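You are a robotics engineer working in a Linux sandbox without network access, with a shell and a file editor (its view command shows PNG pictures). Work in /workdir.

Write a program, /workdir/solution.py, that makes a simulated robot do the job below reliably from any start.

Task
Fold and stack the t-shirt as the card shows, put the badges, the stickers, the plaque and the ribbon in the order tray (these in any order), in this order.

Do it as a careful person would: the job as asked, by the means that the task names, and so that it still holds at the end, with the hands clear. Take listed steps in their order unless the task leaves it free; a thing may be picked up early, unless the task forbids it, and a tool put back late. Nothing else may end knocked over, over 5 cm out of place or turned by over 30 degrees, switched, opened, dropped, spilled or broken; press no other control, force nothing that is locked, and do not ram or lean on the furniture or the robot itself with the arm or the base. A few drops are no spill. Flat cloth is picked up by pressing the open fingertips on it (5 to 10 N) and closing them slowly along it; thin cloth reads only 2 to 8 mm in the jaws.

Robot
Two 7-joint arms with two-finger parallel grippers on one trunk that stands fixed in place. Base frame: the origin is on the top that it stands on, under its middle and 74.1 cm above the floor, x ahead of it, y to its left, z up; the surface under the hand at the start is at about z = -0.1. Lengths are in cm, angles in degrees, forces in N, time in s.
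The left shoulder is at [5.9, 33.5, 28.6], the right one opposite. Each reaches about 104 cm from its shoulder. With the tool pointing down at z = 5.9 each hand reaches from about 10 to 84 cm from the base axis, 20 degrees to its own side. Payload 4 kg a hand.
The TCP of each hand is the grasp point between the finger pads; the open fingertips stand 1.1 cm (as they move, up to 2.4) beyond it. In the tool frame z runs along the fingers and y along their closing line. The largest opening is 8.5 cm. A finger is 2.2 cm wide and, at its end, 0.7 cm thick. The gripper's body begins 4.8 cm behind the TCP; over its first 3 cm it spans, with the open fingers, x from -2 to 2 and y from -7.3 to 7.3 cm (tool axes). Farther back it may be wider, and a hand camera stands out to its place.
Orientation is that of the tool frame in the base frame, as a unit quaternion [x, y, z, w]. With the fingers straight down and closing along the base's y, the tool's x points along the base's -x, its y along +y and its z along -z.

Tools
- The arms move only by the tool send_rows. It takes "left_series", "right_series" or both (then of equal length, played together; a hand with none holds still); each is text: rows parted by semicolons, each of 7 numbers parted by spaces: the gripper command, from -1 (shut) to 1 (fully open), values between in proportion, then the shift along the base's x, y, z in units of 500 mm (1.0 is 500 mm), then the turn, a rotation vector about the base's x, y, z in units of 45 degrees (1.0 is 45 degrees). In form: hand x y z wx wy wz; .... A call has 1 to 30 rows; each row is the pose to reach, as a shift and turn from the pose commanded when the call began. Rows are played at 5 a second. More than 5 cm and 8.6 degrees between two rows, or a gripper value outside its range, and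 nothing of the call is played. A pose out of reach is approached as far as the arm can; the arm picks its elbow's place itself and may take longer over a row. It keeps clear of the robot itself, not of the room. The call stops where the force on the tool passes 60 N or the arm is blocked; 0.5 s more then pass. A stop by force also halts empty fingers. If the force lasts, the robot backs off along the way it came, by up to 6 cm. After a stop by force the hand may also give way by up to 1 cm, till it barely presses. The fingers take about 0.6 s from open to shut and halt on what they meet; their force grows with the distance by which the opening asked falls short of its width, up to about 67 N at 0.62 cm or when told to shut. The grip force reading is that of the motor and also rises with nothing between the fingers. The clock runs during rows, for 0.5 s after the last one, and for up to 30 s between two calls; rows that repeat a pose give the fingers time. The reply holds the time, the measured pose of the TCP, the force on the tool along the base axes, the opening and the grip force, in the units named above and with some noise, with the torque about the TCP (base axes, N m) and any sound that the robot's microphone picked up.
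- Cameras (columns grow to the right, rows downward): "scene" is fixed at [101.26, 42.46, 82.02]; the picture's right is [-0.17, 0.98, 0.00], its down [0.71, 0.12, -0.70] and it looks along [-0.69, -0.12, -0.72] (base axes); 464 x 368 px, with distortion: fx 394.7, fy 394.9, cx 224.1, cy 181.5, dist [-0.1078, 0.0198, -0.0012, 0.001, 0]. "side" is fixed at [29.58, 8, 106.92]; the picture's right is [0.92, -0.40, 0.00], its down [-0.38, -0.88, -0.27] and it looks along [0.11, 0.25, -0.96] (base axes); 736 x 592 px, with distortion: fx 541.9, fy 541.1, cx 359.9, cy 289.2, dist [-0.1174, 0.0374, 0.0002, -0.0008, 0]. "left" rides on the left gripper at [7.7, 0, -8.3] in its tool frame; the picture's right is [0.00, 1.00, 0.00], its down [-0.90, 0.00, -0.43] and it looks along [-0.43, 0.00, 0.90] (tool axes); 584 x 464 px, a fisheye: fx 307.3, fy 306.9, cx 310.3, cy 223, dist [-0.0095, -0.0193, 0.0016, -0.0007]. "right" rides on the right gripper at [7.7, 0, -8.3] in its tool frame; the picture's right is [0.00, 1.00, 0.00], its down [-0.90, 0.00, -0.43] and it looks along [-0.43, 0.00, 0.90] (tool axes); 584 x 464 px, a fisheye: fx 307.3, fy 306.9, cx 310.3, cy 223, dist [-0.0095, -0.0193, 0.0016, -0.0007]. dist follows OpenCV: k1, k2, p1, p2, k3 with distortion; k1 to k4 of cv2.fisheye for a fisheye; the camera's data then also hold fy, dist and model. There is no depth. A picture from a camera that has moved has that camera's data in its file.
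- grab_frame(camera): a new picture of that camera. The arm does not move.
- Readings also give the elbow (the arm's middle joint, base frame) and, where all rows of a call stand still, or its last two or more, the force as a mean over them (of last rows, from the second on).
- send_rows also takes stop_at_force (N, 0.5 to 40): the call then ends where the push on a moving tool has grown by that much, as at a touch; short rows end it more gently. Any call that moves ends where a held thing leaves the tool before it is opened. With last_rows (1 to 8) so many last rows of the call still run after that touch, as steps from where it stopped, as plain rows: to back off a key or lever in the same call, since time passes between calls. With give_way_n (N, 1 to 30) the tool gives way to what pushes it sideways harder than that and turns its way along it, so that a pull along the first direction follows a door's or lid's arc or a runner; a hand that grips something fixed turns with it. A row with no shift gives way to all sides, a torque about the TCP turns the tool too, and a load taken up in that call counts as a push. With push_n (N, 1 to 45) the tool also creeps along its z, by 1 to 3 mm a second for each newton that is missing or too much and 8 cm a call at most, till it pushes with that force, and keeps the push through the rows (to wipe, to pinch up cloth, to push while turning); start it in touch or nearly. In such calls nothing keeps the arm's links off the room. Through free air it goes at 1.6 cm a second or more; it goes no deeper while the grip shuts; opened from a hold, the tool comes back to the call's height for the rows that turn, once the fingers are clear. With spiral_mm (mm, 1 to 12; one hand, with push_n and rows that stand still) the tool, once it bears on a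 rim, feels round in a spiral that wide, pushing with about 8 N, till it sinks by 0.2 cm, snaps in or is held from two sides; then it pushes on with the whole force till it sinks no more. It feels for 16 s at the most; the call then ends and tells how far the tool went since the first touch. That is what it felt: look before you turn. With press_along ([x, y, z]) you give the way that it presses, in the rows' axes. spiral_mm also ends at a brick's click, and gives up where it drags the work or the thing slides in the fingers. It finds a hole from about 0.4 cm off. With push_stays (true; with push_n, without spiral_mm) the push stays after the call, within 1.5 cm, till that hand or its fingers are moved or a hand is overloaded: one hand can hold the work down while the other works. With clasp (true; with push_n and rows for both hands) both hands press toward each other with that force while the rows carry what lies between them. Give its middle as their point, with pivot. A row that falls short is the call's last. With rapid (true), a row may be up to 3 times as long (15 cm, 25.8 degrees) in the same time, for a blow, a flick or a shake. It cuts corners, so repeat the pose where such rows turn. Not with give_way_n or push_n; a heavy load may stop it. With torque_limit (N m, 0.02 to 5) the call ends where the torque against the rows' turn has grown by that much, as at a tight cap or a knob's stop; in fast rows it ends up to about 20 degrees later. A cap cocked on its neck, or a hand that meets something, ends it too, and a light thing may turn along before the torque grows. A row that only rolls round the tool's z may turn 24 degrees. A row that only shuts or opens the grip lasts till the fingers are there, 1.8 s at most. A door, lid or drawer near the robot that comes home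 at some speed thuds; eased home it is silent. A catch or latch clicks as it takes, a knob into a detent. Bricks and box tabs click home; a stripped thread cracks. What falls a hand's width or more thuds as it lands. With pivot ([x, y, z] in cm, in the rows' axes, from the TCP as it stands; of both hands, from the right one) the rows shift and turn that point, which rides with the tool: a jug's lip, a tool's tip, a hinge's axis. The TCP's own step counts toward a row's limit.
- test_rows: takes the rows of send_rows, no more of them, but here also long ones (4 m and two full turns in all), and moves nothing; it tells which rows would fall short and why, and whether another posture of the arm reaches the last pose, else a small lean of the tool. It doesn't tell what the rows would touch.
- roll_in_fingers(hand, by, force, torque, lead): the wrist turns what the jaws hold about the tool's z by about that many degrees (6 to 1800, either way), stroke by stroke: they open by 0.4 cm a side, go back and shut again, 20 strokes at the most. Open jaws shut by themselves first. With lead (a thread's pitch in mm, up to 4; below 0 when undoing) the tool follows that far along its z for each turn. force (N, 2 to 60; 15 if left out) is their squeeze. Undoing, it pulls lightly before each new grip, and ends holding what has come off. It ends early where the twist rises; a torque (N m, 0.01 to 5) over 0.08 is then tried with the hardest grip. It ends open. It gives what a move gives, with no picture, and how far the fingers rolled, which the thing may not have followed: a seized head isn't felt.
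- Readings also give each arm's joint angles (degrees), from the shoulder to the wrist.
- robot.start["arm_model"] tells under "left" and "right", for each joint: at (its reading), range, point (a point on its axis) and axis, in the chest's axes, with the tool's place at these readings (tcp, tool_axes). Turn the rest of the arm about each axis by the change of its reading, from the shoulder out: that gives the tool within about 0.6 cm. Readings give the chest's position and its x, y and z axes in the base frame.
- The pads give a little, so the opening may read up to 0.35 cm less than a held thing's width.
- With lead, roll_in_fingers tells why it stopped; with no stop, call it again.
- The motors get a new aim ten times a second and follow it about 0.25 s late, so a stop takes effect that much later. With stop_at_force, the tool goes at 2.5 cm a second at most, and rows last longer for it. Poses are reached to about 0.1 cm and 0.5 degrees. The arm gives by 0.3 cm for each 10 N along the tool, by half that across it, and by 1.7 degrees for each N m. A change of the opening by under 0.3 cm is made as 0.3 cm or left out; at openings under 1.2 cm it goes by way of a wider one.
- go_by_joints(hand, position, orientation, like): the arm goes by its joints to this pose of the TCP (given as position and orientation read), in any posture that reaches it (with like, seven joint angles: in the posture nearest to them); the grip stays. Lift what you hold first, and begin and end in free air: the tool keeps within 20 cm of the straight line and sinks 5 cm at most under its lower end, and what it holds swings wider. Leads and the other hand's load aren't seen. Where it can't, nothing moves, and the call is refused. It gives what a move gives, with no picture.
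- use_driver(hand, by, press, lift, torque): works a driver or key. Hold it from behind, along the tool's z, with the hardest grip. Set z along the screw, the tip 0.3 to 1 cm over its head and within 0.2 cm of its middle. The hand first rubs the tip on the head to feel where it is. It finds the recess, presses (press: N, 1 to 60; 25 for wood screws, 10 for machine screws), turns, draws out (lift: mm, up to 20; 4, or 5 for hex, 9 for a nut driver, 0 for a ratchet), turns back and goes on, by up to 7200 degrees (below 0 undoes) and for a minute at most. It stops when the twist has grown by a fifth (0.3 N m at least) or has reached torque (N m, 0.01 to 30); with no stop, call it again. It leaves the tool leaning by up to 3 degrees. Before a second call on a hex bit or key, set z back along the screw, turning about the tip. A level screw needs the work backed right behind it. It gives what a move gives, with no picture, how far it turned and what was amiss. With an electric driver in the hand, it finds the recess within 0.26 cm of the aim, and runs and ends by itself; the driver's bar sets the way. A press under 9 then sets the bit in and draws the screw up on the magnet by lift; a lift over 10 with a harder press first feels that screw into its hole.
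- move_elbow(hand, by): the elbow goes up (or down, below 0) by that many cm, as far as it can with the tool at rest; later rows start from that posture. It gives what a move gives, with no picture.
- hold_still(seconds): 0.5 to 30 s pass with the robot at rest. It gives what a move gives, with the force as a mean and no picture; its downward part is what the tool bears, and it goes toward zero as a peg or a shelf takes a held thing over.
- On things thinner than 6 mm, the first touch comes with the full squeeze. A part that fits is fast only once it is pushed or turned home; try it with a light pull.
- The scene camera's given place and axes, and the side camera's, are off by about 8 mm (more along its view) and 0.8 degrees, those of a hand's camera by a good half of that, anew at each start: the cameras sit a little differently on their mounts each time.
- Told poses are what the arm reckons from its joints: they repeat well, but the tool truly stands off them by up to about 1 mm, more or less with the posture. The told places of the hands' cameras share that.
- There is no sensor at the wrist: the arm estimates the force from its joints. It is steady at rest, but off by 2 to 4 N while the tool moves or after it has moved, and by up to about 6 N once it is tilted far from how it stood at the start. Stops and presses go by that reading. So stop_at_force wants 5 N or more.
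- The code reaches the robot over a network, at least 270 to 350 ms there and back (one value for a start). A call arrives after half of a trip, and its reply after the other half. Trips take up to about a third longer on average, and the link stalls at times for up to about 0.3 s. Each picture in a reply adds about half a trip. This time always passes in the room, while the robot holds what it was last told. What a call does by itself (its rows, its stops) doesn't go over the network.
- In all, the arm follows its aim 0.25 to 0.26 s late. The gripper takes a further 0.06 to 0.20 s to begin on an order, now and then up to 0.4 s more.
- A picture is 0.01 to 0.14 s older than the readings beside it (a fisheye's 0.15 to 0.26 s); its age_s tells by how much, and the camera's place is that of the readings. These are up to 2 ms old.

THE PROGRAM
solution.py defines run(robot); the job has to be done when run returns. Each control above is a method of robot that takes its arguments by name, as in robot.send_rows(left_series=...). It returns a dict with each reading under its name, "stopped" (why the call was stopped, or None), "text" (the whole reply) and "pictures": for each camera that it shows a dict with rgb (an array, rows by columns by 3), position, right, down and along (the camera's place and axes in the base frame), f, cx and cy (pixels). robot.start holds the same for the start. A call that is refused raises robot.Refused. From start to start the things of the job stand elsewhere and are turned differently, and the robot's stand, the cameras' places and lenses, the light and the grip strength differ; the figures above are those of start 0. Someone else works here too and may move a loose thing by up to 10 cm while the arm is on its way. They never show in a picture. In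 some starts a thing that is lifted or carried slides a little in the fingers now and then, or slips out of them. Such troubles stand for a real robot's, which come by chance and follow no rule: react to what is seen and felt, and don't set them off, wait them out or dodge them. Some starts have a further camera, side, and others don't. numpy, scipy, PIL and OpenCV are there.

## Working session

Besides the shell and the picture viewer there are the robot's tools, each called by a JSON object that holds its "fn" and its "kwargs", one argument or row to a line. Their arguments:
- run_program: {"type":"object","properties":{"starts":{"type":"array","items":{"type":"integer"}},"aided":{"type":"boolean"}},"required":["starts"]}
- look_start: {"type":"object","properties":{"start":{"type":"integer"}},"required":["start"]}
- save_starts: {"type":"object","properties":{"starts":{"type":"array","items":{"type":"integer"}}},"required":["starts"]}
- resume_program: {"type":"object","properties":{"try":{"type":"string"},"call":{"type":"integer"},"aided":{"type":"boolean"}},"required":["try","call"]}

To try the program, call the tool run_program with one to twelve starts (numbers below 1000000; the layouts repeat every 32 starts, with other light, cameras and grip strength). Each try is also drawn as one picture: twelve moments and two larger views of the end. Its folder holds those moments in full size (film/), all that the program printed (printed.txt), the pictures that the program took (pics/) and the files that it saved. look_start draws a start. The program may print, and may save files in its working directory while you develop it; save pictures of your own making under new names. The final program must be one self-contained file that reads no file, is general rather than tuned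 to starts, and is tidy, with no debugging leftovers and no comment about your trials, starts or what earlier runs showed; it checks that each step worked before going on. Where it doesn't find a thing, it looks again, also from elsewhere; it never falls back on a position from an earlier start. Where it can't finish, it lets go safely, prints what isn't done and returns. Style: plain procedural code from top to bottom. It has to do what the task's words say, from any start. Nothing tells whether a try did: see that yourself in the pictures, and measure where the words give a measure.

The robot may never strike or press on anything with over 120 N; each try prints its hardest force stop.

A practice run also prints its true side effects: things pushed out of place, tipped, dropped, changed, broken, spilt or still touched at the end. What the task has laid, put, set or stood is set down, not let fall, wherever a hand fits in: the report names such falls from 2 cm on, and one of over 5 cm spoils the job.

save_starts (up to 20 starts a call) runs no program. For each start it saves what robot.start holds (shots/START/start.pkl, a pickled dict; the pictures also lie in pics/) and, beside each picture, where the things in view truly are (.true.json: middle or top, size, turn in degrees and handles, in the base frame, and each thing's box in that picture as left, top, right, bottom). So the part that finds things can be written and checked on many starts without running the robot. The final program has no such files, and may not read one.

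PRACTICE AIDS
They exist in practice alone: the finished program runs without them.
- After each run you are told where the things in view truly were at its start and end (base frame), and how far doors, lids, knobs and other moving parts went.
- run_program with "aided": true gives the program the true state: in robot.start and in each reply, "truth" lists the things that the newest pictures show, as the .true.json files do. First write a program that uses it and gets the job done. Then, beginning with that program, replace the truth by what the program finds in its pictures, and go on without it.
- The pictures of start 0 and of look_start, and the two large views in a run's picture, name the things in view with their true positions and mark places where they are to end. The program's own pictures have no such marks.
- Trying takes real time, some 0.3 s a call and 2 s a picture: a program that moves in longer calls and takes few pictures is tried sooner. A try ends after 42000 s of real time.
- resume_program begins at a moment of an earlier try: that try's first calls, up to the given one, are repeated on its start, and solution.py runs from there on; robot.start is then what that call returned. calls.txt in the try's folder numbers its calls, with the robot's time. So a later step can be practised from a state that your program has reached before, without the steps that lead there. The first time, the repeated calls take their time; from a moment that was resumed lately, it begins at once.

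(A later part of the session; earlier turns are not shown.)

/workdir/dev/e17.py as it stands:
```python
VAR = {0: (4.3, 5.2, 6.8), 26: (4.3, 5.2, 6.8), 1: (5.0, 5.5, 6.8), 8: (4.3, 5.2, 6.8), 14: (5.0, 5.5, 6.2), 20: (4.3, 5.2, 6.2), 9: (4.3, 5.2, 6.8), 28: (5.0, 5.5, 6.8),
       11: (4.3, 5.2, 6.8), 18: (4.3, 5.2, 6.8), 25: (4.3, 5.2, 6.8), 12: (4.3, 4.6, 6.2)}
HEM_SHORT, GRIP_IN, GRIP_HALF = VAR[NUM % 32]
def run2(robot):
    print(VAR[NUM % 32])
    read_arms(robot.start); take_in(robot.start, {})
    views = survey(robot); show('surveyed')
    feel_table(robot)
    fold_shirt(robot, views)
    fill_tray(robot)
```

```bash
cd /workdir/dev && ls -la && wc -l p1.py p2.py p3.py p4.py p5.py dbg.py e17.py && cat mk.sh && cat p1.py
```

```text
total 7444
drwxr-xr-x 3 agent agent    4096 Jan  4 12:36 .
drwxr-xr-x 9 agent agent    4096 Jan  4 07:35 ..
-rw-r--r-- 1 agent agent  796780 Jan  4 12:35 a.png
-rw-r--r-- 1 agent agent 1241318 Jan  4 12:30 b.png
-rw-r--r-- 1 agent agent 1303837 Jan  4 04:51 c.png
-rw-r--r-- 1 agent agent    1630 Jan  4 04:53 cam.py
-rw-r--r-- 1 agent agent    2922 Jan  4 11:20 dbg.py
-rw-r--r-- 1 agent agent     790 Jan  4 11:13 dr.py
-rw-r--r-- 1 agent agent     243 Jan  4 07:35 dry.py
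-rw-r--r-- 1 agent agent    1651 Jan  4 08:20 e10.py
-rw-r--r-- 1 agent agent    2100 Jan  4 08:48 e11.py
-rw-r--r-- 1 agent agent     724 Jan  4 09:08 e12.py
-rw-r--r-- 1 agent agent    1538 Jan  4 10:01 e13.py
-rw-r--r-- 1 agent agent     585 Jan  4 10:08 e14.py
-rw-r--r-- 1 agent agent     928 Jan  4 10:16 e15.py
-rw-r--r-- 1 agent agent     339 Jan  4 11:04 e16.py
-rw-r--r-- 1 agent agent     519 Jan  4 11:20 e17.py
-rw-r--r-- 1 agent agent    1521 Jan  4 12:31 e18.py
-rw-r--r-- 1 agent agent    2498 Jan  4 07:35 e8.py
-rw-r--r-- 1 agent agent    1937 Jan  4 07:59 e9.py
-rw-r--r-- 1 agent agent     284 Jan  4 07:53 ed.py
-rw-r--r-- 1 agent agent    1468 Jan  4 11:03 ev.py
-rw-r--r-- 1 agent agent    3194 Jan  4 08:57 fake.py
-rw-r--r-- 1 agent agent    2112 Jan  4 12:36 h1.py
-rw-r--r-- 1 agent agent     212 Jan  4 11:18 h1.sh
-rw-r--r-- 1 agent agent     620 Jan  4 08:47 km.py
-rw-r--r-- 1 agent agent     645 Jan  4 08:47 kv.py
-rwxr-xr-x 1 agent agent      93 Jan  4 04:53 mk.sh
-rw-r--r-- 1 agent agent     844 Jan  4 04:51 montage.py
-rw-r--r-- 1 agent agent 3814119 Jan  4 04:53 o.png
-rw-r--r-- 1 agent agent    1387 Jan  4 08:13 off.py
drwxr-xr-x 2 agent agent    4096 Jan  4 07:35 old
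-rw-r--r-- 1 agent agent   21446 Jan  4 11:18 p1.py
-rw-r--r-- 1 agent agent   21167 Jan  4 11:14 p1_021.py
-rw-r--r-- 1 agent agent    6015 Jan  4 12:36 p2.py
-rw-r--r-- 1 agent agent   11546 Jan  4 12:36 p3.py
-rw-r--r-- 1 agent agent   22612 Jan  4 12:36 p4.py
-rw-r--r-- 1 agent agent   16406 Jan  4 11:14 p4_021.py
-rw-r--r-- 1 agent agent   20467 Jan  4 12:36 p4_023.py
-rw-r--r-- 1 agent agent    7481 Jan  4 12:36 p5.py
-rw-r--r-- 1 agent agent     461 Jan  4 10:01 qm.py
-rw-r--r-- 1 agent agent     825 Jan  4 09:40 res.py
-rw-r--r-- 1 agent agent    1473 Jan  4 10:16 st.py
-rw-r--r-- 1 agent agent     299 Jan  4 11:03 sv.sh
-rw-r--r-- 1 agent agent    1186 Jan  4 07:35 t1.py
-rw-r--r-- 1 agent agent     900 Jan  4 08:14 t10.py
-rw-r--r-- 1 agent agent     244 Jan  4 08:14 t10.sh
-rw-r--r-- 1 agent agent    1038 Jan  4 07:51 t11.py
-rw-r--r-- 1 agent agent     790 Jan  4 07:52 t12.py
-rw-r--r-- 1 agent agent     460 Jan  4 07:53 t13.py
-rw-r--r-- 1 agent agent    1361 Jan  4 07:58 t14.py
-rw-r--r-- 1 agent agent     568 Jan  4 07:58 t15.py
-rw-r--r-- 1 agent agent     271 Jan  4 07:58 t16.py
-rw-r--r-- 1 agent agent    1233 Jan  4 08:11 t17.py
-rw-r--r-- 1 agent agent     775 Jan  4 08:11 t18.py
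-rw-r--r-- 1 agent agent     710 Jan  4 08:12 t19.py
-rw-r--r-- 1 agent agent    1386 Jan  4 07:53 t2.py
-rw-r--r-- 1 agent agent     573 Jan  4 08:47 t20.py
-rw-r--r-- 1 agent agent    1238 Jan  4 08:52 t21.py
-rw-r--r-- 1 agent agent     725 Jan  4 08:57 t22.py
-rw-r--r-- 1 agent agent     682 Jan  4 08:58 t23.py
-rw-r--r-- 1 agent agent     772 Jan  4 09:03 t24.py
-rw-r--r-- 1 agent agent     325 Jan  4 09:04 t25.py
-rw-r--r-- 1 agent agent     794 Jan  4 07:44 t3.py
-rw-r--r-- 1 agent agent     499 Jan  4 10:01 t30.py
-rw-r--r-- 1 agent agent     344 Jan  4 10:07 t31.py
-rw-r--r-- 1 agent agent     560 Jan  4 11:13 t32.py
-rw-r--r-- 1 agent agent     697 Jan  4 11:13 t33.py
-rw-r--r-- 1 agent agent     192 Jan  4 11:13 t34.py
-rw-r--r-- 1 agent agent     457 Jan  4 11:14 t35.py
-rw-r--r-- 1 agent agent     457 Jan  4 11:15 t36.py
-rw-r--r-- 1 agent agent    2128 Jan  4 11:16 t37.py
-rw-r--r-- 1 agent agent     495 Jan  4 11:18 t38.py
-rw-r--r-- 1 agent agent     537 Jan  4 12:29 t39.py
-rw-r--r-- 1 agent agent     661 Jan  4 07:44 t4.py
-rw-r--r-- 1 agent agent     709 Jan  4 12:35 t40.py
-rw-r--r-- 1 agent agent    1884 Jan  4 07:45 t5.py
-rw-r--r-- 1 agent agent    1208 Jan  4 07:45 t6.py
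-rw-r--r-- 1 agent agent     967 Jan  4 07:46 t7.py
-rw-r--r-- 1 agent agent     246 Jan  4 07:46 t8.py
-rw-r--r-- 1 agent agent     901 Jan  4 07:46 t9.py
-rw-r--r-- 1 agent agent     488 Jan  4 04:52 truth.py
-rw-r--r-- 1 agent agent     678 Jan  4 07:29 v1.py
-rw-r--r-- 1 agent agent     399 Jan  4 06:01 view.py
-rw-r--r-- 1 agent agent   10625 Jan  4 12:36 x.py
  419 p1.py
  112 p2.py
  216 p3.py
  412 p4.py
  138 p5.py
   49 dbg.py
   10 e17.py
 1356 total
#!/bin/bash
cd /workdir/dev; cat "$@" > ../solution.py; python3 -m py_compile ../solution.py
"""Folds the t-shirt, lays it on its pile and then puts the four small things into the order tray.

Lengths are in cm and angles in degrees, in the base frame. A pose is the 4 x 4 matrix of the tool's axes
at the point between the shut fingertips.
"""
import itertools

import cv2
import numpy as np
from scipy import ndimage, optimize
from scipy.spatial import cKDTree
from scipy.spatial.transform import Rotation

HANDS = ("left", "right")
UP = np.array([0.0, 0.0, 1.0])
TCP_TO_TIP = 2.4
FULLY_OPEN = 8.5
HOVER = 13.0

# Balls (x, y, z, radius) that cover a hand, in the tool's axes, and the radii of all balls of an arm.
HAND_BALLS = np.array([
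    [0, 0, -2.8, 1.7], [0, 3.7, -7.5, 2.7], [0, -3.7, -7.5, 2.7], [0, 0, -12, 4.7], [0, 0, -17.5, 4.2],
    [0, 0, -22.5, 4.2], [0, 0, -27.5, 4.3], [6.9, 0, -11.3, 2.8], [5.2, 2.2, -18, 3.0], [5.2, -2.2, -18, 3.0]])
RADII = np.r_[4.9, 4.9, 4.9, 4.9, 5.3, 5.3, 4.8, 4.6, 4.4, 4.3, 4.6, 4.6, HAND_BALLS[:, 3]]
MARGIN = 3.0
LIMIT_MARGINS = np.array([20, 12, 20, 8, 20, 8, 14])

arms = {}
now = {"joints": {}, "pose": {}, "opening": dict.fromkeys(HANDS, FULLY_OPEN)}
room = {}


class Trouble(Exception):
    """A step did not go as planned."""


def unit(v):
    return v / np.linalg.norm(v, axis=-1, keepdims=True)


def heading(v):
    return np.degrees(np.arctan2(v[..., 1], v[..., 0]))


def toward(angle):
    angle = np.radians(angle)
    return np.stack([np.cos(angle), np.sin(angle), 0 * angle], -1)


def wrap(angle):
    return (angle + 180) % 360 - 180


def other(hand):
    return "left" if hand == "right" else "right"


def right_of(direction):
    return np.cross(direction, UP)


def on_table(point, height=0.0):
    return point * [1, 1, 0] + UP * (room["table"] + height)


def pose_from(axes, place):
    return np.r_[np.c_[axes, place], [[0, 0, 0, 1]]]


# ---------------------------------------------------------------- the arms and what is in their way

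def spheres(centres, radius, margin=MARGIN):
    """Obstacles are rows of x, y, z, radius and the gap that an arm should keep from them."""
    centres = np.asarray(centres, float)
    sizes = [np.broadcast_to(size, centres.shape[:-1])[..., None] for size in (radius, margin)]
    return np.concatenate([centres] + sizes, -1)


def half_space(point, normal, margin=MARGIN):
    return spheres([point - 1e5 * normal], 1e5, margin)


def read_arms(start):
    chest, turn = np.array(start["chest position"]), np.array(start["chest axes"])
    fixed = [spheres([[0, 0, 1], [0, 0, 6], [-7, 0, 6]], [5.0, 4.4, 5.0], 2.0), spheres(np.linspace([-1, 0, 9], [-22, 0, 92], 22), 2.3)]
    for hand in HANDS:
        model = start["arm_model"][hand]
        points, axes = chest + model["point"] @ turn, unit(model["axis"] @ turn)
        twists = np.zeros((7, 4, 4))
        twists[:, :3, :3] = np.cross(np.eye(3), axes[:, None])
        twists[:, :3, 3] = np.cross(points, axes)
        tool_axes = Rotation.from_matrix((model["tool_axes"] @ turn).T).as_matrix()
        tip = chest + model["tcp"] @ turn + TCP_TO_TIP * tool_axes[:, 2]
        shoulder, elbow, wrist = points[1::2]
        balls = np.r_[shoulder + np.outer([0.37, 0.53, 0.68, 0.83], elbow - shoulder), elbow + np.outer([-2.3, 2.3], axes[3]),
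                      elbow + np.outer([0.22, 0.42, 0.62, 0.81], wrist - elbow), wrist + np.outer([-1.7, 1.7], axes[5]),
                      tip + HAND_BALLS[:, :3] @ tool_axes.T]
        foot = points[0] * [1, 1, 0]
        fixed += [spheres(foot + np.outer([2, 7, 12, 17, 22], UP), 4.9), spheres([foot + UP * shoulder[2]], 7.0)]
        arms[hand] = {"at": np.array(model["at"]), "range": np.array(model["range"]).T, "twists": twists, "foot": foot,
                      "sense": np.sign(axes[0, 2]), "tool": pose_from(tool_axes, tip), "balls": np.c_[balls, np.ones(len(balls))],
                      "links": np.r_[1, 2, 2, 2, 2, 2, 3, 3, 4, 4, 4, 4, [6] * len(HAND_BALLS)]}
    room.update(table=0.0, obstacles={"robot": np.concatenate(fixed)})


def forward(hand, joints):
    """Poses and ball centres for an array (..., 7) of joint angles."""
    arm = arms[hand]
    angles = np.radians(joints - arm["at"])[..., None, None]
    links = np.eye(4) + np.sin(angles) * arm["twists"] + (1 - np.cos(angles)) * (arm["twists"] @ arm["twists"])
    for k in range(1, 7):
        links[..., k, :, :] = links[..., k - 1, :, :] @ links[..., k, :, :]
    return links[..., 6, :, :] @ arm["tool"], np.einsum("...bij,bj->...bi", links[..., arm["links"], :3, :], arm["balls"])


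def nearest(balls, others=None, floor=0.0):
    """The obstacle that each ball comes nearest to: the room, the table raised by floor, or the other arm's balls."""
    around = np.concatenate(list(room["obstacles"].values()) + [half_space(on_table(UP, floor), UP, 1.0)])
    around = np.broadcast_to(around, balls.shape[:-2] + around.shape)
    if others is not None:
        around = np.concatenate([around, spheres(np.broadcast_to(others, balls.shape), RADII)], -2)
    centres = np.swapaxes(around[..., :3], -1, -2)
    distance = np.sqrt(np.abs((balls ** 2).sum(-1)[..., None] + (centres ** 2).sum(-2)[..., None, :] - 2 * balls @ centres))
    leeway = (distance - RADII[:, None] - around[..., None, :, 3]) / around[..., None, :, 4]
    return np.take_along_axis(around, leeway.argmin(-1)[..., None], -2)


def closeness(balls, near):
    """For each ball: 0 with the wished gap to its obstacle or more, 1 where they touch."""
    return np.maximum(1 - (np.linalg.norm(balls - near[..., :3], axis=-1) - RADII - near[..., 3]) / near[..., 4], 0)


def tightness(hand, joints, other_joints, floor=0.0):
    balls = forward(hand, joints)[1]
    return closeness(balls, nearest(balls, forward(other(hand), other_joints)[1], floor)).max(-1)


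# ---------------------------------------------------------------- planning strokes

def station(tip, closing, lean=0 * UP, twist=40, tilt=35, level=False):
    """A row of a track: the fingertips' place, the heading of the jaws' closing line, the way that the wrist should
    lean (a vector, in degrees), how many degrees each may easily be off, and whether the closing line must keep its slope."""
    return np.r_[tip, closing, lean[:2], 57 / twist, 57 / tilt, 30 * level]


def fill_in(tracks):
    """Adds stations to tracks of equal length until they lie close. Also returns the indices of the given ones."""
    tracks = np.array(tracks)
    change = np.diff(tracks, axis=1)
    steps = np.maximum(np.linalg.norm(change[..., :3], axis=-1) / 14, np.linalg.norm(change[..., 3:6], axis=-1) / 35)
    marks = np.r_[0, np.cumsum(np.floor(steps.max(0)) + 1)].astype(int)
    blend = np.array([np.interp(np.arange(marks[-1] + 1), marks, row) for row in np.eye(len(marks))])
    return blend.T @ tracks, marks


def halved(series):
    """Series (tries, stations, values) with a further station in the middle of each step."""
    doubled = np.repeat(series, 2, axis=1)
    return (doubled[:, 1:] + doubled[:, :-1]) / 2


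def wished_axes(track):
    """The tool's x and z axes that a track asks for."""
    flat = track.reshape(-1, track.shape[-1])
    lean = Rotation.from_rotvec(np.c_[-flat[:, 5], flat[:, 4], 0 * flat[:, 0]], degrees=True)
    return [lean.apply(axis).reshape(track.shape[:-1] + (3,)) for axis in (toward(flat[:, 3] + 90), -UP)]


def first_guesses(hand, track):
    """Pairs of a track, with the jaws either way round, and rough joint angles, for each winding of the wrist."""
    reach = (track[:, :3] - arms[hand]["foot"]) * [1, 1, 0]
    far = np.interp(np.linalg.norm(reach, axis=1), [55, 75], [0, 1])
    reach[:, 0] += far * np.maximum(40 - reach[:, 0], 0)  # a long reach passes in front of the other arm
    bearing = np.degrees(np.unwrap(np.radians(heading(reach))))
    guesses = []
    for half_turns in range(-5, 6):
        turned = track + 180 * half_turns * np.eye(9)[3]
        roll = turned[:, 3] + 90 - bearing
        if abs(roll.max() + roll.min()) / 2 < 165:
            joints = [0, 25, 0, 95, 0, 55, 0] + np.outer(far, [0, 35, 0, -50, 0, 0, 0])
            joints[:, [0, 6]] = arms[hand]["sense"] * np.c_[bearing, roll]
            guesses.append((turned, joints))
    return guesses


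def improve(hand, track, joints, others, stride):
    """One Gauss-Newton step on joint angles (tries, stations, 7). Returns them and each try's cost before the step.
    From station to station the joints change as little as they can, because that is how the arm follows rows."""
    nudged = joints + 0.01 * np.eye(8, 7, -1)[:, None, None]
    poses, balls = forward(hand, nudged)
    poses = poses[..., :3, :]
    x, z = wished_axes(track)
    low, high = arms[hand]["range"]
    misfit = np.concatenate([
        4 * (poses[..., 3] - track[..., :3]), (poses[..., 0] - x) * track[..., 6:7], (poses[..., 2] - z) * track[..., 7:8],
        (poses[..., 2, 1:2] - np.cross(z, x)[..., 2:]) * track[..., 8:], 5 * closeness(balls, nearest(balls[0], others)) ** 1.5,
        5 * np.maximum(1 - np.minimum(nudged - low, high - nudged) / LIMIT_MARGINS, 0) ** 1.5,
        nudged[..., [2, 4]] / 120, np.maximum(1 - nudged[..., [3, 5]] / [35, 15], 0) * [3, 1]], -1)
    slopes = np.moveaxis(misfit[1:] - misfit[0], 0, -2) / 0.01
    motion = np.moveaxis((poses[1:] - poses[0]) * [30, 30, 30, 1], 0, 2).reshape(joints.shape + (12,))
    swivel = np.linalg.eigh(motion @ np.swapaxes(motion, -1, -2))[1][..., 0]
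    swivel = unit(swivel[:, 1:] + swivel[:, :-1] * np.sign((swivel[:, 1:] * swivel[:, :-1]).sum(-1))[..., None])
    springs = np.eye(7) / 70 ** 2 + swivel[..., None] * swivel[..., None, :] / np.clip(stride / 3, 0.4, 2) ** 2
    tries, count = joints.shape[:2]
    steps, chain = np.diff(joints, axis=1), np.diff(np.eye(count), axis=0)
    pulls = (springs @ steps[..., None])[..., 0]
    stiffness = np.einsum("kmn,tkij->tminj", chain[:, :, None] * chain[:, None], springs, optimize=True)
    for k in range(count):
        stiffness[:, k, :, k] += slopes[:, k] @ np.swapaxes(slopes[:, k], -1, -2) + np.eye(7) * 0.02 / stride
    gradient = (slopes @ misfit[0][..., None])[..., 0] + chain.T @ pulls
    change = np.linalg.solve(stiffness.reshape(tries, 7 * count, -1), gradient.reshape(tries, -1, 1)).reshape(joints.shape)
    cost = (misfit[0] ** 2).sum(-1)
    cost[:, 1:] += (pulls * steps).sum(-1)
    return joints - change / np.maximum(np.abs(change).max(-1, keepdims=True) / stride, 1), cost.max(1)


def plan(tracks, hands=HANDS, finely=True):
    """Plans a stroke along one track, or along two at once, with whichever hands suit best.
    Returns its cost and, for each hand, which track it takes, its joint angles and its poses."""
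    tracks, marks = fill_in(tracks)
    alone = {}
    for hand in hands:
        guesses = [(k,) + guess for k, track in enumerate(tracks) for guess in first_guesses(hand, track)]
        index, turned, joints = (np.array(column) for column in zip(*guesses))
        upright = forward(other(hand), np.zeros(7))[1]
        for stride in np.geomspace(12, 5, 14):
            joints, cost = improve(hand, turned, joints, upright, stride)
        alone[hand] = [(hand,) + option for option in zip(cost, index, turned, joints)]
    if len(tracks) == 1:
        teams = [(option,) for hand in hands for option in alone[hand]]
        extra = [np.abs(team[0][4][0] - now["joints"][team[0][0]]).max() / 400 for team in teams]
    else:
        teams = [(a, b) for a in alone["left"] for b in alone["right"] if a[2] != b[2]]
        extra = [4 * (tightness("left", a[4], b[4]) ** 2).mean() for a, b in teams]
    order = np.argsort([sum(option[1] for option in team) + more for team, more in zip(teams, extra)])
    teams = [teams[k] for k in order[:3 if len(tracks) == 2 else 1]]
    members = {options[0][0]: options for options in zip(*teams)}
    turned, joints = ({h: np.array([option[k] for option in members[h]]) for h in members} for k in (3, 4))
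    if finely:
        turned, joints, marks = {h: halved(turned[h]) for h in members}, {h: halved(joints[h]) for h in members}, 2 * marks
    cost = {}
    for stride in np.geomspace(12, 0.5, 8 * len(tracks)):
        for h in members:
            others = forward(other(h), joints[other(h)])[1] if len(tracks) == 2 else None
            joints[h], cost[h] = improve(h, turned[h], joints[h], others, stride)
    if finely and len(tracks) == 2:
        passing = {h: halved(halved(joints[h])) for h in HANDS}
        cost = {h: np.maximum(cost[h], 25 * tightness(h, passing[h], passing[other(h)]).max(1) ** 3) for h in HANDS}
    best = np.argmin(sum(cost.values()))
    stroke = {"cost": max(c[best] for c in cost.values()), "marks": marks, "index": {}, "joints": {}, "poses": {}}
    for h in members:
        poses = forward(h, joints[h][best])[0]
        poses[:, :3, 3] = turned[h][best, :, :3]
        stroke["index"][h], stroke["joints"][h], stroke["poses"][h] = int(members[h][best][2]), joints[h][best], poses
    return stroke


# ---------------------------------------------------------------- moving

def measured_pose(hand):
    axes = Rotation.from_quat(now["reply"][hand + "_orientation"]).as_matrix()
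    return pose_from(axes, now["reply"][hand + "_position"] + TCP_TO_TIP * axes[:, 2])


def turn_between(a, b):
    return Rotation.from_matrix(b[..., :3, :3] @ a[:3, :3].T).as_rotvec(degrees=True)


def part_way(a, b, share):
    axes = Rotation.from_rotvec(share * turn_between(a, b), degrees=True).as_matrix() @ a[:3, :3]
    return pose_from(axes, a[:3, 3] + share * (b - a)[:3, 3])


def shifted(pose, by):
    return pose_from(pose[:3, :3], pose[:3, 3] + by)


def take_in(reply, aims):
    """Notes a reply and the poses that are now commanded. Returns whether the hands reached their aims."""
    now["reply"] = reply
    arrived = not reply.get("stopped")
    for hand in HANDS:
        now["joints"][hand] = np.array(reply[hand + "_joint angles"], float)
        pose = measured_pose(hand)
        aim = aims.get(hand, now["pose"].get(hand, pose))
        off = max(np.linalg.norm(pose[:3, 3] - aim[:3, 3]), np.linalg.norm(turn_between(pose, aim)) / 3)
        now["pose"][hand] = aim if off < 0.9 and not reply.get("stopped") else pose
        arrived = arrived and off < 2
    return arrived


def move(robot, ways, pace=4.6, **options):
    """Takes one or both hands through equally long lists of (pose, opening), at most pace cm a row."""
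    tcp = lambda poses: poses[..., :3, 3] - TCP_TO_TIP * poses[..., :3, 2]
    rows = {h: [(now["pose"][h], now["opening"][h])] for h in ways}
    legs = list(zip(*ways.values()))
    for ends, most in zip(legs, np.broadcast_to(pace, len(legs))):
        starts = [rows[h][-1] for h in ways]
        steps = 1 + int(max(max(np.linalg.norm(tcp(b[0]) - tcp(a[0])) / most, np.linalg.norm(turn_between(a[0], b[0])) / 7.9)
                            for a, b in zip(starts, ends)))
        for h, (a, was), (b, opening) in zip(ways, starts, ends):
            rows[h] += [(part_way(a, b, share), was + share * (opening - was)) for share in np.arange(1, steps + 1) / steps]
    for first in range(1, len(rows[next(iter(ways))]), 30):
        series, aims = {}, {}
        for h in ways:
            poses, openings = (np.array(column) for column in zip(*rows[h][first:first + 30]))
            table = np.c_[np.clip(2 * openings / FULLY_OPEN - 1, -1, 1), (tcp(poses) - tcp(now["pose"][h])) / 50,
                          turn_between(now["pose"][h], poses) / 45]
            series[h + "_series"] = ";".join(" ".join(f"{value:.5f}" for value in row) for row in table)
            aims[h], now["opening"][h] = poses[-1], openings[-1]
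        if not take_in(robot.send_rows(**series, **options), aims):
            if now["reply"]["stopped"] and "stop_at_force" in options:
                return
            raise Trouble(now["reply"]["stopped"] or "an arm fell short of its aim")


def find_route(hand, start, goal, other_joints):
    """Corners of a free way through the joint angles, well above the table; None where none is found.
    Two trees of free ways grow from both ends toward the same random aims until they meet."""
    along = lambda a, b: tightness(hand, np.linspace(a, b, 30), other_joints, HOVER - 1.5)
    direct = along(start, goal)
    if direct[-1] > 0.95:
        return None
    if direct.max() < max(direct[0] + 0.1, direct[-1] + 0.1, 0.3):
        return [goal]
    dice, (low, high) = np.random.default_rng(0), arms[hand]["range"]
    trees = [[([end], max(tight + 0.1, 0.3))] for end, tight in ((start, direct[0]), (goal, direct[-1]))]
    for spread in np.linspace(0.5, 2, 120):
        shares = (dice.uniform(-0.5, 1.5, (10, 1)) + 0.4 * dice.normal(size=(10, 7))).clip(0, 1)
        stray = spread * dice.normal(size=(10, 7)) * dice.uniform(size=(10, 1)) * [30, 25, 15, 25, 15, 25, 30]
        aims, arrived = np.clip(start + shares * (goal - start) + stray, low + 12, high - 12), [{}, {}]
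        for tree, ways in zip(trees, arrived):
            tips = np.array([way[-1] for way, _ in tree])
            nearby = np.linalg.norm((tips[:, None] - aims) * [4, 4, 3, 3, 2, 2, 1], axis=-1).argmin(0)
            for k, tight in enumerate(along(tips[nearby], aims).T):
                way, allowed = tree[nearby[k]]
                free = np.argmax(np.r_[tight, np.inf] > allowed)
                if free == len(tight):
                    ways[k] = way + [aims[k]]
                    tree.append((ways[k], np.clip(tight[-1] + 0.1, 0.3, allowed)))
                elif free > 3:
                    tree.append((way + [way[-1] + (aims[k] - way[-1]) * 0.7 * free / len(tight)], allowed))
        routes = [way + arrived[1][k][-2::-1] for k, way in arrived[0].items() if k in arrived[1]]
        if routes:
            route = min(routes, key=lambda way: np.abs(np.diff(way, axis=0)).max(1).sum())
            for k in range(len(route) - 2, 0, -1):
                if along(route[k - 1], route[k + 1]).max() < 0.3:
                    del route[k]
            return route[1:]
    return None


def go(robot, hand, joints, splits=2):
    """Takes an arm straight through its joint angles. Where the robot declines that: in halves, and at last by rows."""
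    pose = forward(hand, joints)[0]
    try:
        reply = robot.go_by_joints(hand=hand, position=(pose[:3, 3] - TCP_TO_TIP * pose[:3, 2]).tolist(),
                                   orientation=Rotation.from_matrix(pose[:3, :3]).as_quat().tolist(), like=joints.tolist())
    except robot.Refused:
        if splits:
            for part in ((now["joints"][hand] + joints) / 2, joints):
                go(robot, hand, part, splits - 1)
        else:
            move(robot, {hand: [(step, now["opening"][hand]) for step in forward(hand, np.linspace(now["joints"][hand], joints, 5))[0][1:]]})
        return
    if not take_in(reply, {hand: pose}):
        raise Trouble(reply["stopped"] or "an arm fell short of its aim")


def parking(hand, busy, away_from):
    """Joint angles at which an arm is clear of the other arm's (busy) and out of the view down on a place."""
    here = now["joints"][hand]
    bent = [(-12, 128, 64), (5, 112, 63), (-8, 100, 88), (22, 92, 66), (-25, 100, 100)]
    options = np.array([here] + [[turn, a, 0, b, 0, c, roll] for turn in range(-130, 131, 13) for a, b, c in bent
                                 for roll in (np.clip(here[6], -120, 120), 0)])
    balls, others = forward(hand, options)[1], forward(other(hand), busy)[1]
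    apart = (np.linalg.norm(balls[:, :, None] - others.reshape(-1, 3), axis=-1) - RADII[:, None] - np.tile(RADII, len(busy))).min((1, 2))
    tight = closeness(balls, nearest(balls, None, HOVER - 1.5) * [1, 1, 1, 1, 2]).max(1)
    over = np.linalg.norm((balls - away_from)[:, 10:, :2], axis=-1).min(1)
    cost = 100 * tight ** 2 + 5 * np.maximum(8 - apart, 0) + np.maximum(32 - over, 0) + np.abs(options - here).max(1) / 20
    return options[np.argmin(cost)]


def travel(robot, goals):
    """Takes empty hands through free air to their goals (joint angles), one after the other."""
    goals = [(h, joints) for h, joints in goals.items() if np.abs(joints - now["joints"][h]).max() > 0.5]
    orders = list(itertools.permutations(goals))
    if len(goals) == 2:
        orders += [(None,) + order for order in orders]
    for order in orders:
        at, legs = dict(now["joints"]), []
        for step in order:
            if step is None:
                first, goal = order[1]
                step = other(first), parking(other(first), np.linspace(at[first], goal, 6), forward(first, goal)[0][:3, 3])
            route = find_route(step[0], at[step[0]], step[1], at[other(step[0])])
            if route is None:
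                break
            at[step[0]] = step[1]
            legs += [(step[0], corner) for corner in route]
        else:
            for hand, corner in legs:
                go(robot, hand, corner)
            return
    raise Trouble("there is no free way for the arms")


def get_ready(robot, stroke, keep_in_view=None):
    """Brings the hands to where a stroke begins; a hand that has no part in it moves out of the way."""
    if stroke["cost"] > 25:
        raise Trouble("the arms cannot reach there")
    goals = {h: joints[0] for h, joints in stroke["joints"].items()}
    if len(goals) == 1:
        (hand, joints), = stroke["joints"].items()
        place = stroke["poses"][hand][0, :3, 3] if keep_in_view is None else keep_in_view
        goals = {other(hand): parking(other(hand), joints, place), **goals}
    travel(robot, goals)
```

```bash
cd /workdir/dev && cat p2.py dbg.py e17.py
```

```text
# ---------------------------------------------------------------- seeing

# A colour is a hue, how far it may be off, and the least saturation.
GREEN, BLUE = (132, 36, 0.26), (219, 22, 0.3)
mounts = {hand: np.eye(4) for hand in HANDS}


def view_of(picture, hand):
    """A hand camera's picture with its colours evened out and a mask of what the robot itself does not hide."""
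    f, cx, cy = picture["f"], picture["cx"], picture["cy"]
    rows, columns = np.indices(picture["rgb"].shape[:2])
    across, down = np.abs(columns - cx) / f, (rows - cy) / f
    fingers = down > np.where(across < 0.27, 0.52, np.maximum(0.1, 0.55 * across - 0.13)) * (now["opening"][hand] > 8)
    view = {"hand": hand, "lens": np.array([[f, 0, cx], [0, picture["fy"], cy], [0, 0, 1]]), "dist": np.array(picture["dist"], float),
            "told": pose_from(np.c_[picture["right"], picture["down"], picture["along"]], picture["position"]),
            "grey": cv2.cvtColor(picture["rgb"], cv2.COLOR_RGB2GRAY), "clear": np.uint8((np.hypot(across, down) < 1.02) & ~fingers)}
    own, others = (spheres(forward(h, now["joints"][h])[1], RADII) for h in (hand, other(hand)))
    balls = np.r_[own[:-len(HAND_BALLS)], others, room["obstacles"]["robot"]]
    sizes = f * (balls[:, 3] + 1.5) / np.linalg.norm(balls[:, :3] - picture["position"], axis=1)
    for (column, row), size in zip(pixels_of(view, balls[:, :3]), sizes):
        cv2.circle(view["clear"], (int(column), int(row)), int(size), 0, -1)
    rgb = cv2.GaussianBlur(picture["rgb"].astype(np.float32), (0, 0), 0.7)
    for dull in (0.33, 0.2):
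        plain = (view["clear"] > 0) & (cv2.cvtColor(rgb, cv2.COLOR_RGB2HSV)[..., 1] < dull)
        rgb *= 128 / np.median(np.r_[rgb[plain], [[128] * 3]], axis=0)
    view["hsv"] = cv2.cvtColor(rgb, cv2.COLOR_RGB2HSV)
    return view


def snap(robot, hand):
    return view_of(robot.grab_frame(camera=hand)["pictures"][hand], hand)


def pixels_of(view, points):
    camera = view["told"] @ mounts[view["hand"]]
    local = (points - camera[:3, 3]) @ camera[:3, :3]
    reach = np.linalg.norm(local[..., :2], axis=-1, keepdims=True) + 1e-9
    angle = np.arctan2(reach, local[..., 2:])
    bent = np.where(angle < 1.3, angle * np.polyval(np.r_[view["dist"][::-1], 1], angle ** 2), 100)
    return local[..., :2] * bent / reach * view["lens"].diagonal()[:2] + view["lens"][:2, 2]


def coloured(view, colour):
    hue, saturation, value = cv2.split(view["hsv"])
    return (np.abs(wrap(hue - colour[0])) < colour[1]) & (saturation > colour[2]) & (value > 25)


def grid_about(middle, forwards, half, cell):
    """A level square of points; its first index runs along forwards, its second to the right of that."""
    steps = np.arange(-half, half, cell) + cell / 2
    return middle + steps[:, None, None] * forwards + steps[:, None] * right_of(forwards)


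def shares(views, grid, colours):
    """For each colour, the share of the views that show it at each point; and which points are seen at all."""
    seen, shown = 0.0, 0.0
    for view in views:
        pixels = pixels_of(view, grid).astype(np.float32)
        sample = lambda mask: cv2.remap(np.float32(mask * view["clear"]), pixels, None, cv2.INTER_LINEAR)
        seen = seen + sample(np.ones(view["hsv"].shape[:2]))
        shown = shown + np.array([sample(coloured(view, colour)) for colour in colours])
    return shown / np.maximum(seen, max(len(views) / 4.5, 1)), seen > 0.99


def matched_rays(views):
    """For the marks that two views have in common: the numbers of both views and the rays in each camera's axes."""
    sift, matcher, marks = cv2.SIFT_create(900, contrastThreshold=0.025), cv2.BFMatcher(), []
    for number, view in enumerate(views):
        keys, looks = sift.detectAndCompute(view["grey"], view["clear"])
        if len(keys) > 5:
            pixels = np.array([[key.pt for key in keys]]) - 0.25
            flat = cv2.fisheye.undistortPoints(pixels, view["lens"], view["dist"])[0]
            marks.append((number, unit(np.c_[flat, np.ones(len(flat))]), looks))
    numbers, rays = [], []
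    for (i, rays_i, looks_i), (j, rays_j, looks_j) in itertools.combinations(marks, 2):
        for best, second in matcher.knnMatch(looks_i, looks_j, k=2):
            if best.distance < 0.75 * second.distance:
                numbers.append((i, j))
                rays.append((rays_i[best.queryIdx], rays_j[best.trainIdx]))
    if len(rays) < 50:
        raise Trouble("the pictures have too little in common")
    return np.array(numbers), np.array(rays)


def crossings(views, numbers, rays):
    """Where pairs of rays come closest, by what angle (radians) they miss, and whether they cross at a good angle."""
    cameras = np.array([view["told"] @ mounts[view["hand"]] for view in views])[numbers]
    a, b = np.einsum("nkij,nkj->kni", cameras[..., :3, :3], rays)
    base, normal = cameras[:, 1, :3, 3] - cameras[:, 0, :3, 3], np.cross(a, b)
    sine = np.linalg.norm(normal, axis=1)
    depth_a, depth_b = ((np.cross(base, ray) * normal).sum(1) / sine ** 2 for ray in (b, a))
    miss = (base * normal).sum(1) / np.linalg.norm(np.c_[np.cross(base, a), np.cross(base, b)], axis=1)
    return cameras[:, 0, :3, 3] + depth_a[:, None] * a, miss, (np.minimum(depth_a, depth_b) > 12) & (sine > 0.12)


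def calibrate(views):
    """Finds how the cameras truly sit on the hands. Returns the places of the marks that the views have in common."""
    numbers, rays = matched_rays(views)

    def misses(errors):
        for hand, error in zip(HANDS, errors.reshape(2, 6)):
            mounts[hand] = pose_from(Rotation.from_rotvec(error[:3], degrees=True).as_matrix(), error[3:])
        miss = crossings(views, numbers, rays)[1] / tolerance
        return np.r_[miss / np.hypot(1, miss), errors]

    errors = np.zeros(12)
    for tolerance in (0.02, 0.006, 0.002):
        errors = optimize.least_squares(misses, errors).x
    misses(errors)
    points, miss, sound = crossings(views, numbers, rays)
    return points[sound & (np.abs(miss) < 0.003)]
import re, os, time, builtins, pickle
NUM = int(re.findall(r'start(\d+)', os.getcwd())[-1]) if 'start' in os.getcwd() else 0
LOG = open('log.txt', 'w'); T0 = time.time()
np.set_printoptions(precision=1, suppress=True, linewidth=170)
def print(*a, **k):
    builtins.print(*a, file=LOG, flush=True)
def show(tag=''):
    r = now['reply']
    print(f"[{time.time()-T0:.0f}s t={r['time']}] {tag}", *[f"{h[0]}: {measured_pose(h)[:3, 3]} Fz{r[h+'_ft_force'][2]} w{r[h+'_width']}" for h in HANDS], (r.get('stopped') or '')[:70])
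    if tag.startswith('packet'):
        cv2.imwrite(f's_{tag}.png', ROBOT.grab_frame(camera='scene')['pictures']['scene']['rgb'][..., ::-1])
        V = [snap(ROBOT, h) for h in HANDS]
        for v in V: cv2.imwrite(f'{v["hand"][0]}_{tag}.png', v['rgb'][..., ::-1])
        KEPT.append(dict(tag=tag, views=V, pose=dict(now['pose']), things=dict(things), room=dict(room), mounts=dict(mounts)))
    if tag.startswith('TROUBLE'): print(*[now['joints'][h] for h in HANDS], re.findall(r'\(row.*?\)', r['text'])[:2])
def tee(r):
    for t in r.get('truth', []):
        if t['name'] == 'green t-shirt': return t
_go = go
def go(robot, hand, joints, splits=2):
    t, q = now['reply']['time'], now['joints'][hand]
    _go(robot, hand, joints, splits)
    e = np.abs(now['joints'][hand] - joints).max()
    if VERBOSE or e > 6 or splits < 2: print('     go', hand, splits, 'by %.0f in %.1f s, off %.1f' % (np.abs(joints - q).max(), now['reply']['time'] - t, e))
VERBOSE = False
KEPT = []
def keep(tag, views, at, way):
    out = things.get({'end': 'pile', 'tray': 'tray'}.get(tag, 'shirt'))
    m = at + 22 * way; m[2] = room['table'] + {'end': 4.5, 'tray': 2.5}.get(tag, .5); g = grid_about(m, way, 28, .14)
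    im = np.zeros(g.shape, 'uint8')
    for v in views[::-1]:
        px = pixels_of(v, g).astype('f'); ok = cv2.remap(v['clear'], px, None, 0) > 0
        im[ok] = cv2.remap(v['rgb'], px, None, 1)[ok]
    im = im[::-1, :, ::-1].copy()
    for p in out[::4]: cv2.circle(im, (int(((p - m) @ right_of(way) + 28) / .14), int((28 - (p - m) @ way) / .14)), 0, (255, 255, 255), -1)
    cv2.imwrite(f'k{len(KEPT):02d}_{tag}.png', im)
    KEPT.append(dict(tag=tag, views=[{k: x for k, x in v.items() if k not in ('hsv', 'grey')} for v in views], at=at, way=way, things=dict(things), room=dict(room), mounts=dict(mounts), time=now['reply']['time']))
    pickle.dump(KEPT, open('kept.pkl', 'wb'))
    show(f'{tag} {len(views)} views'); t = tee(views[-1])
    if t: print('    truth', {k: v for k, v in t.items() if k not in ('name', 'box')})
def snap(robot, hand):
    r = robot.grab_frame(camera=hand)
    return dict(view_of(r['pictures'][hand], hand), rgb=r['pictures'][hand]['rgb'], truth=r.get('truth', []))
def run(robot):
    import traceback
    global ROBOT; ROBOT = robot
    try: run2(robot)
    except Trouble as e: show('TROUBLE ' + str(e))
    except Exception: print(traceback.format_exc())
VAR = {0: (4.3, 5.2, 6.8), 26: (4.3, 5.2, 6.8), 1: (5.0, 5.5, 6.8), 8: (4.3, 5.2, 6.8), 14: (5.0, 5.5, 6.2), 20: (4.3, 5.2, 6.2), 9: (4.3, 5.2, 6.8), 28: (5.0, 5.5, 6.8),
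       11: (4.3, 5.2, 6.8), 18: (4.3, 5.2, 6.8), 25: (4.3, 5.2, 6.8), 12: (4.3, 4.6, 6.2)}
HEM_SHORT, GRIP_IN, GRIP_HALF = VAR[NUM % 32]
def run2(robot):
    print(VAR[NUM % 32])
    read_arms(robot.start); take_in(robot.start, {})
    views = survey(robot); show('surveyed')
    feel_table(robot)
    fold_shirt(robot, views)
    fill_tray(robot)
```

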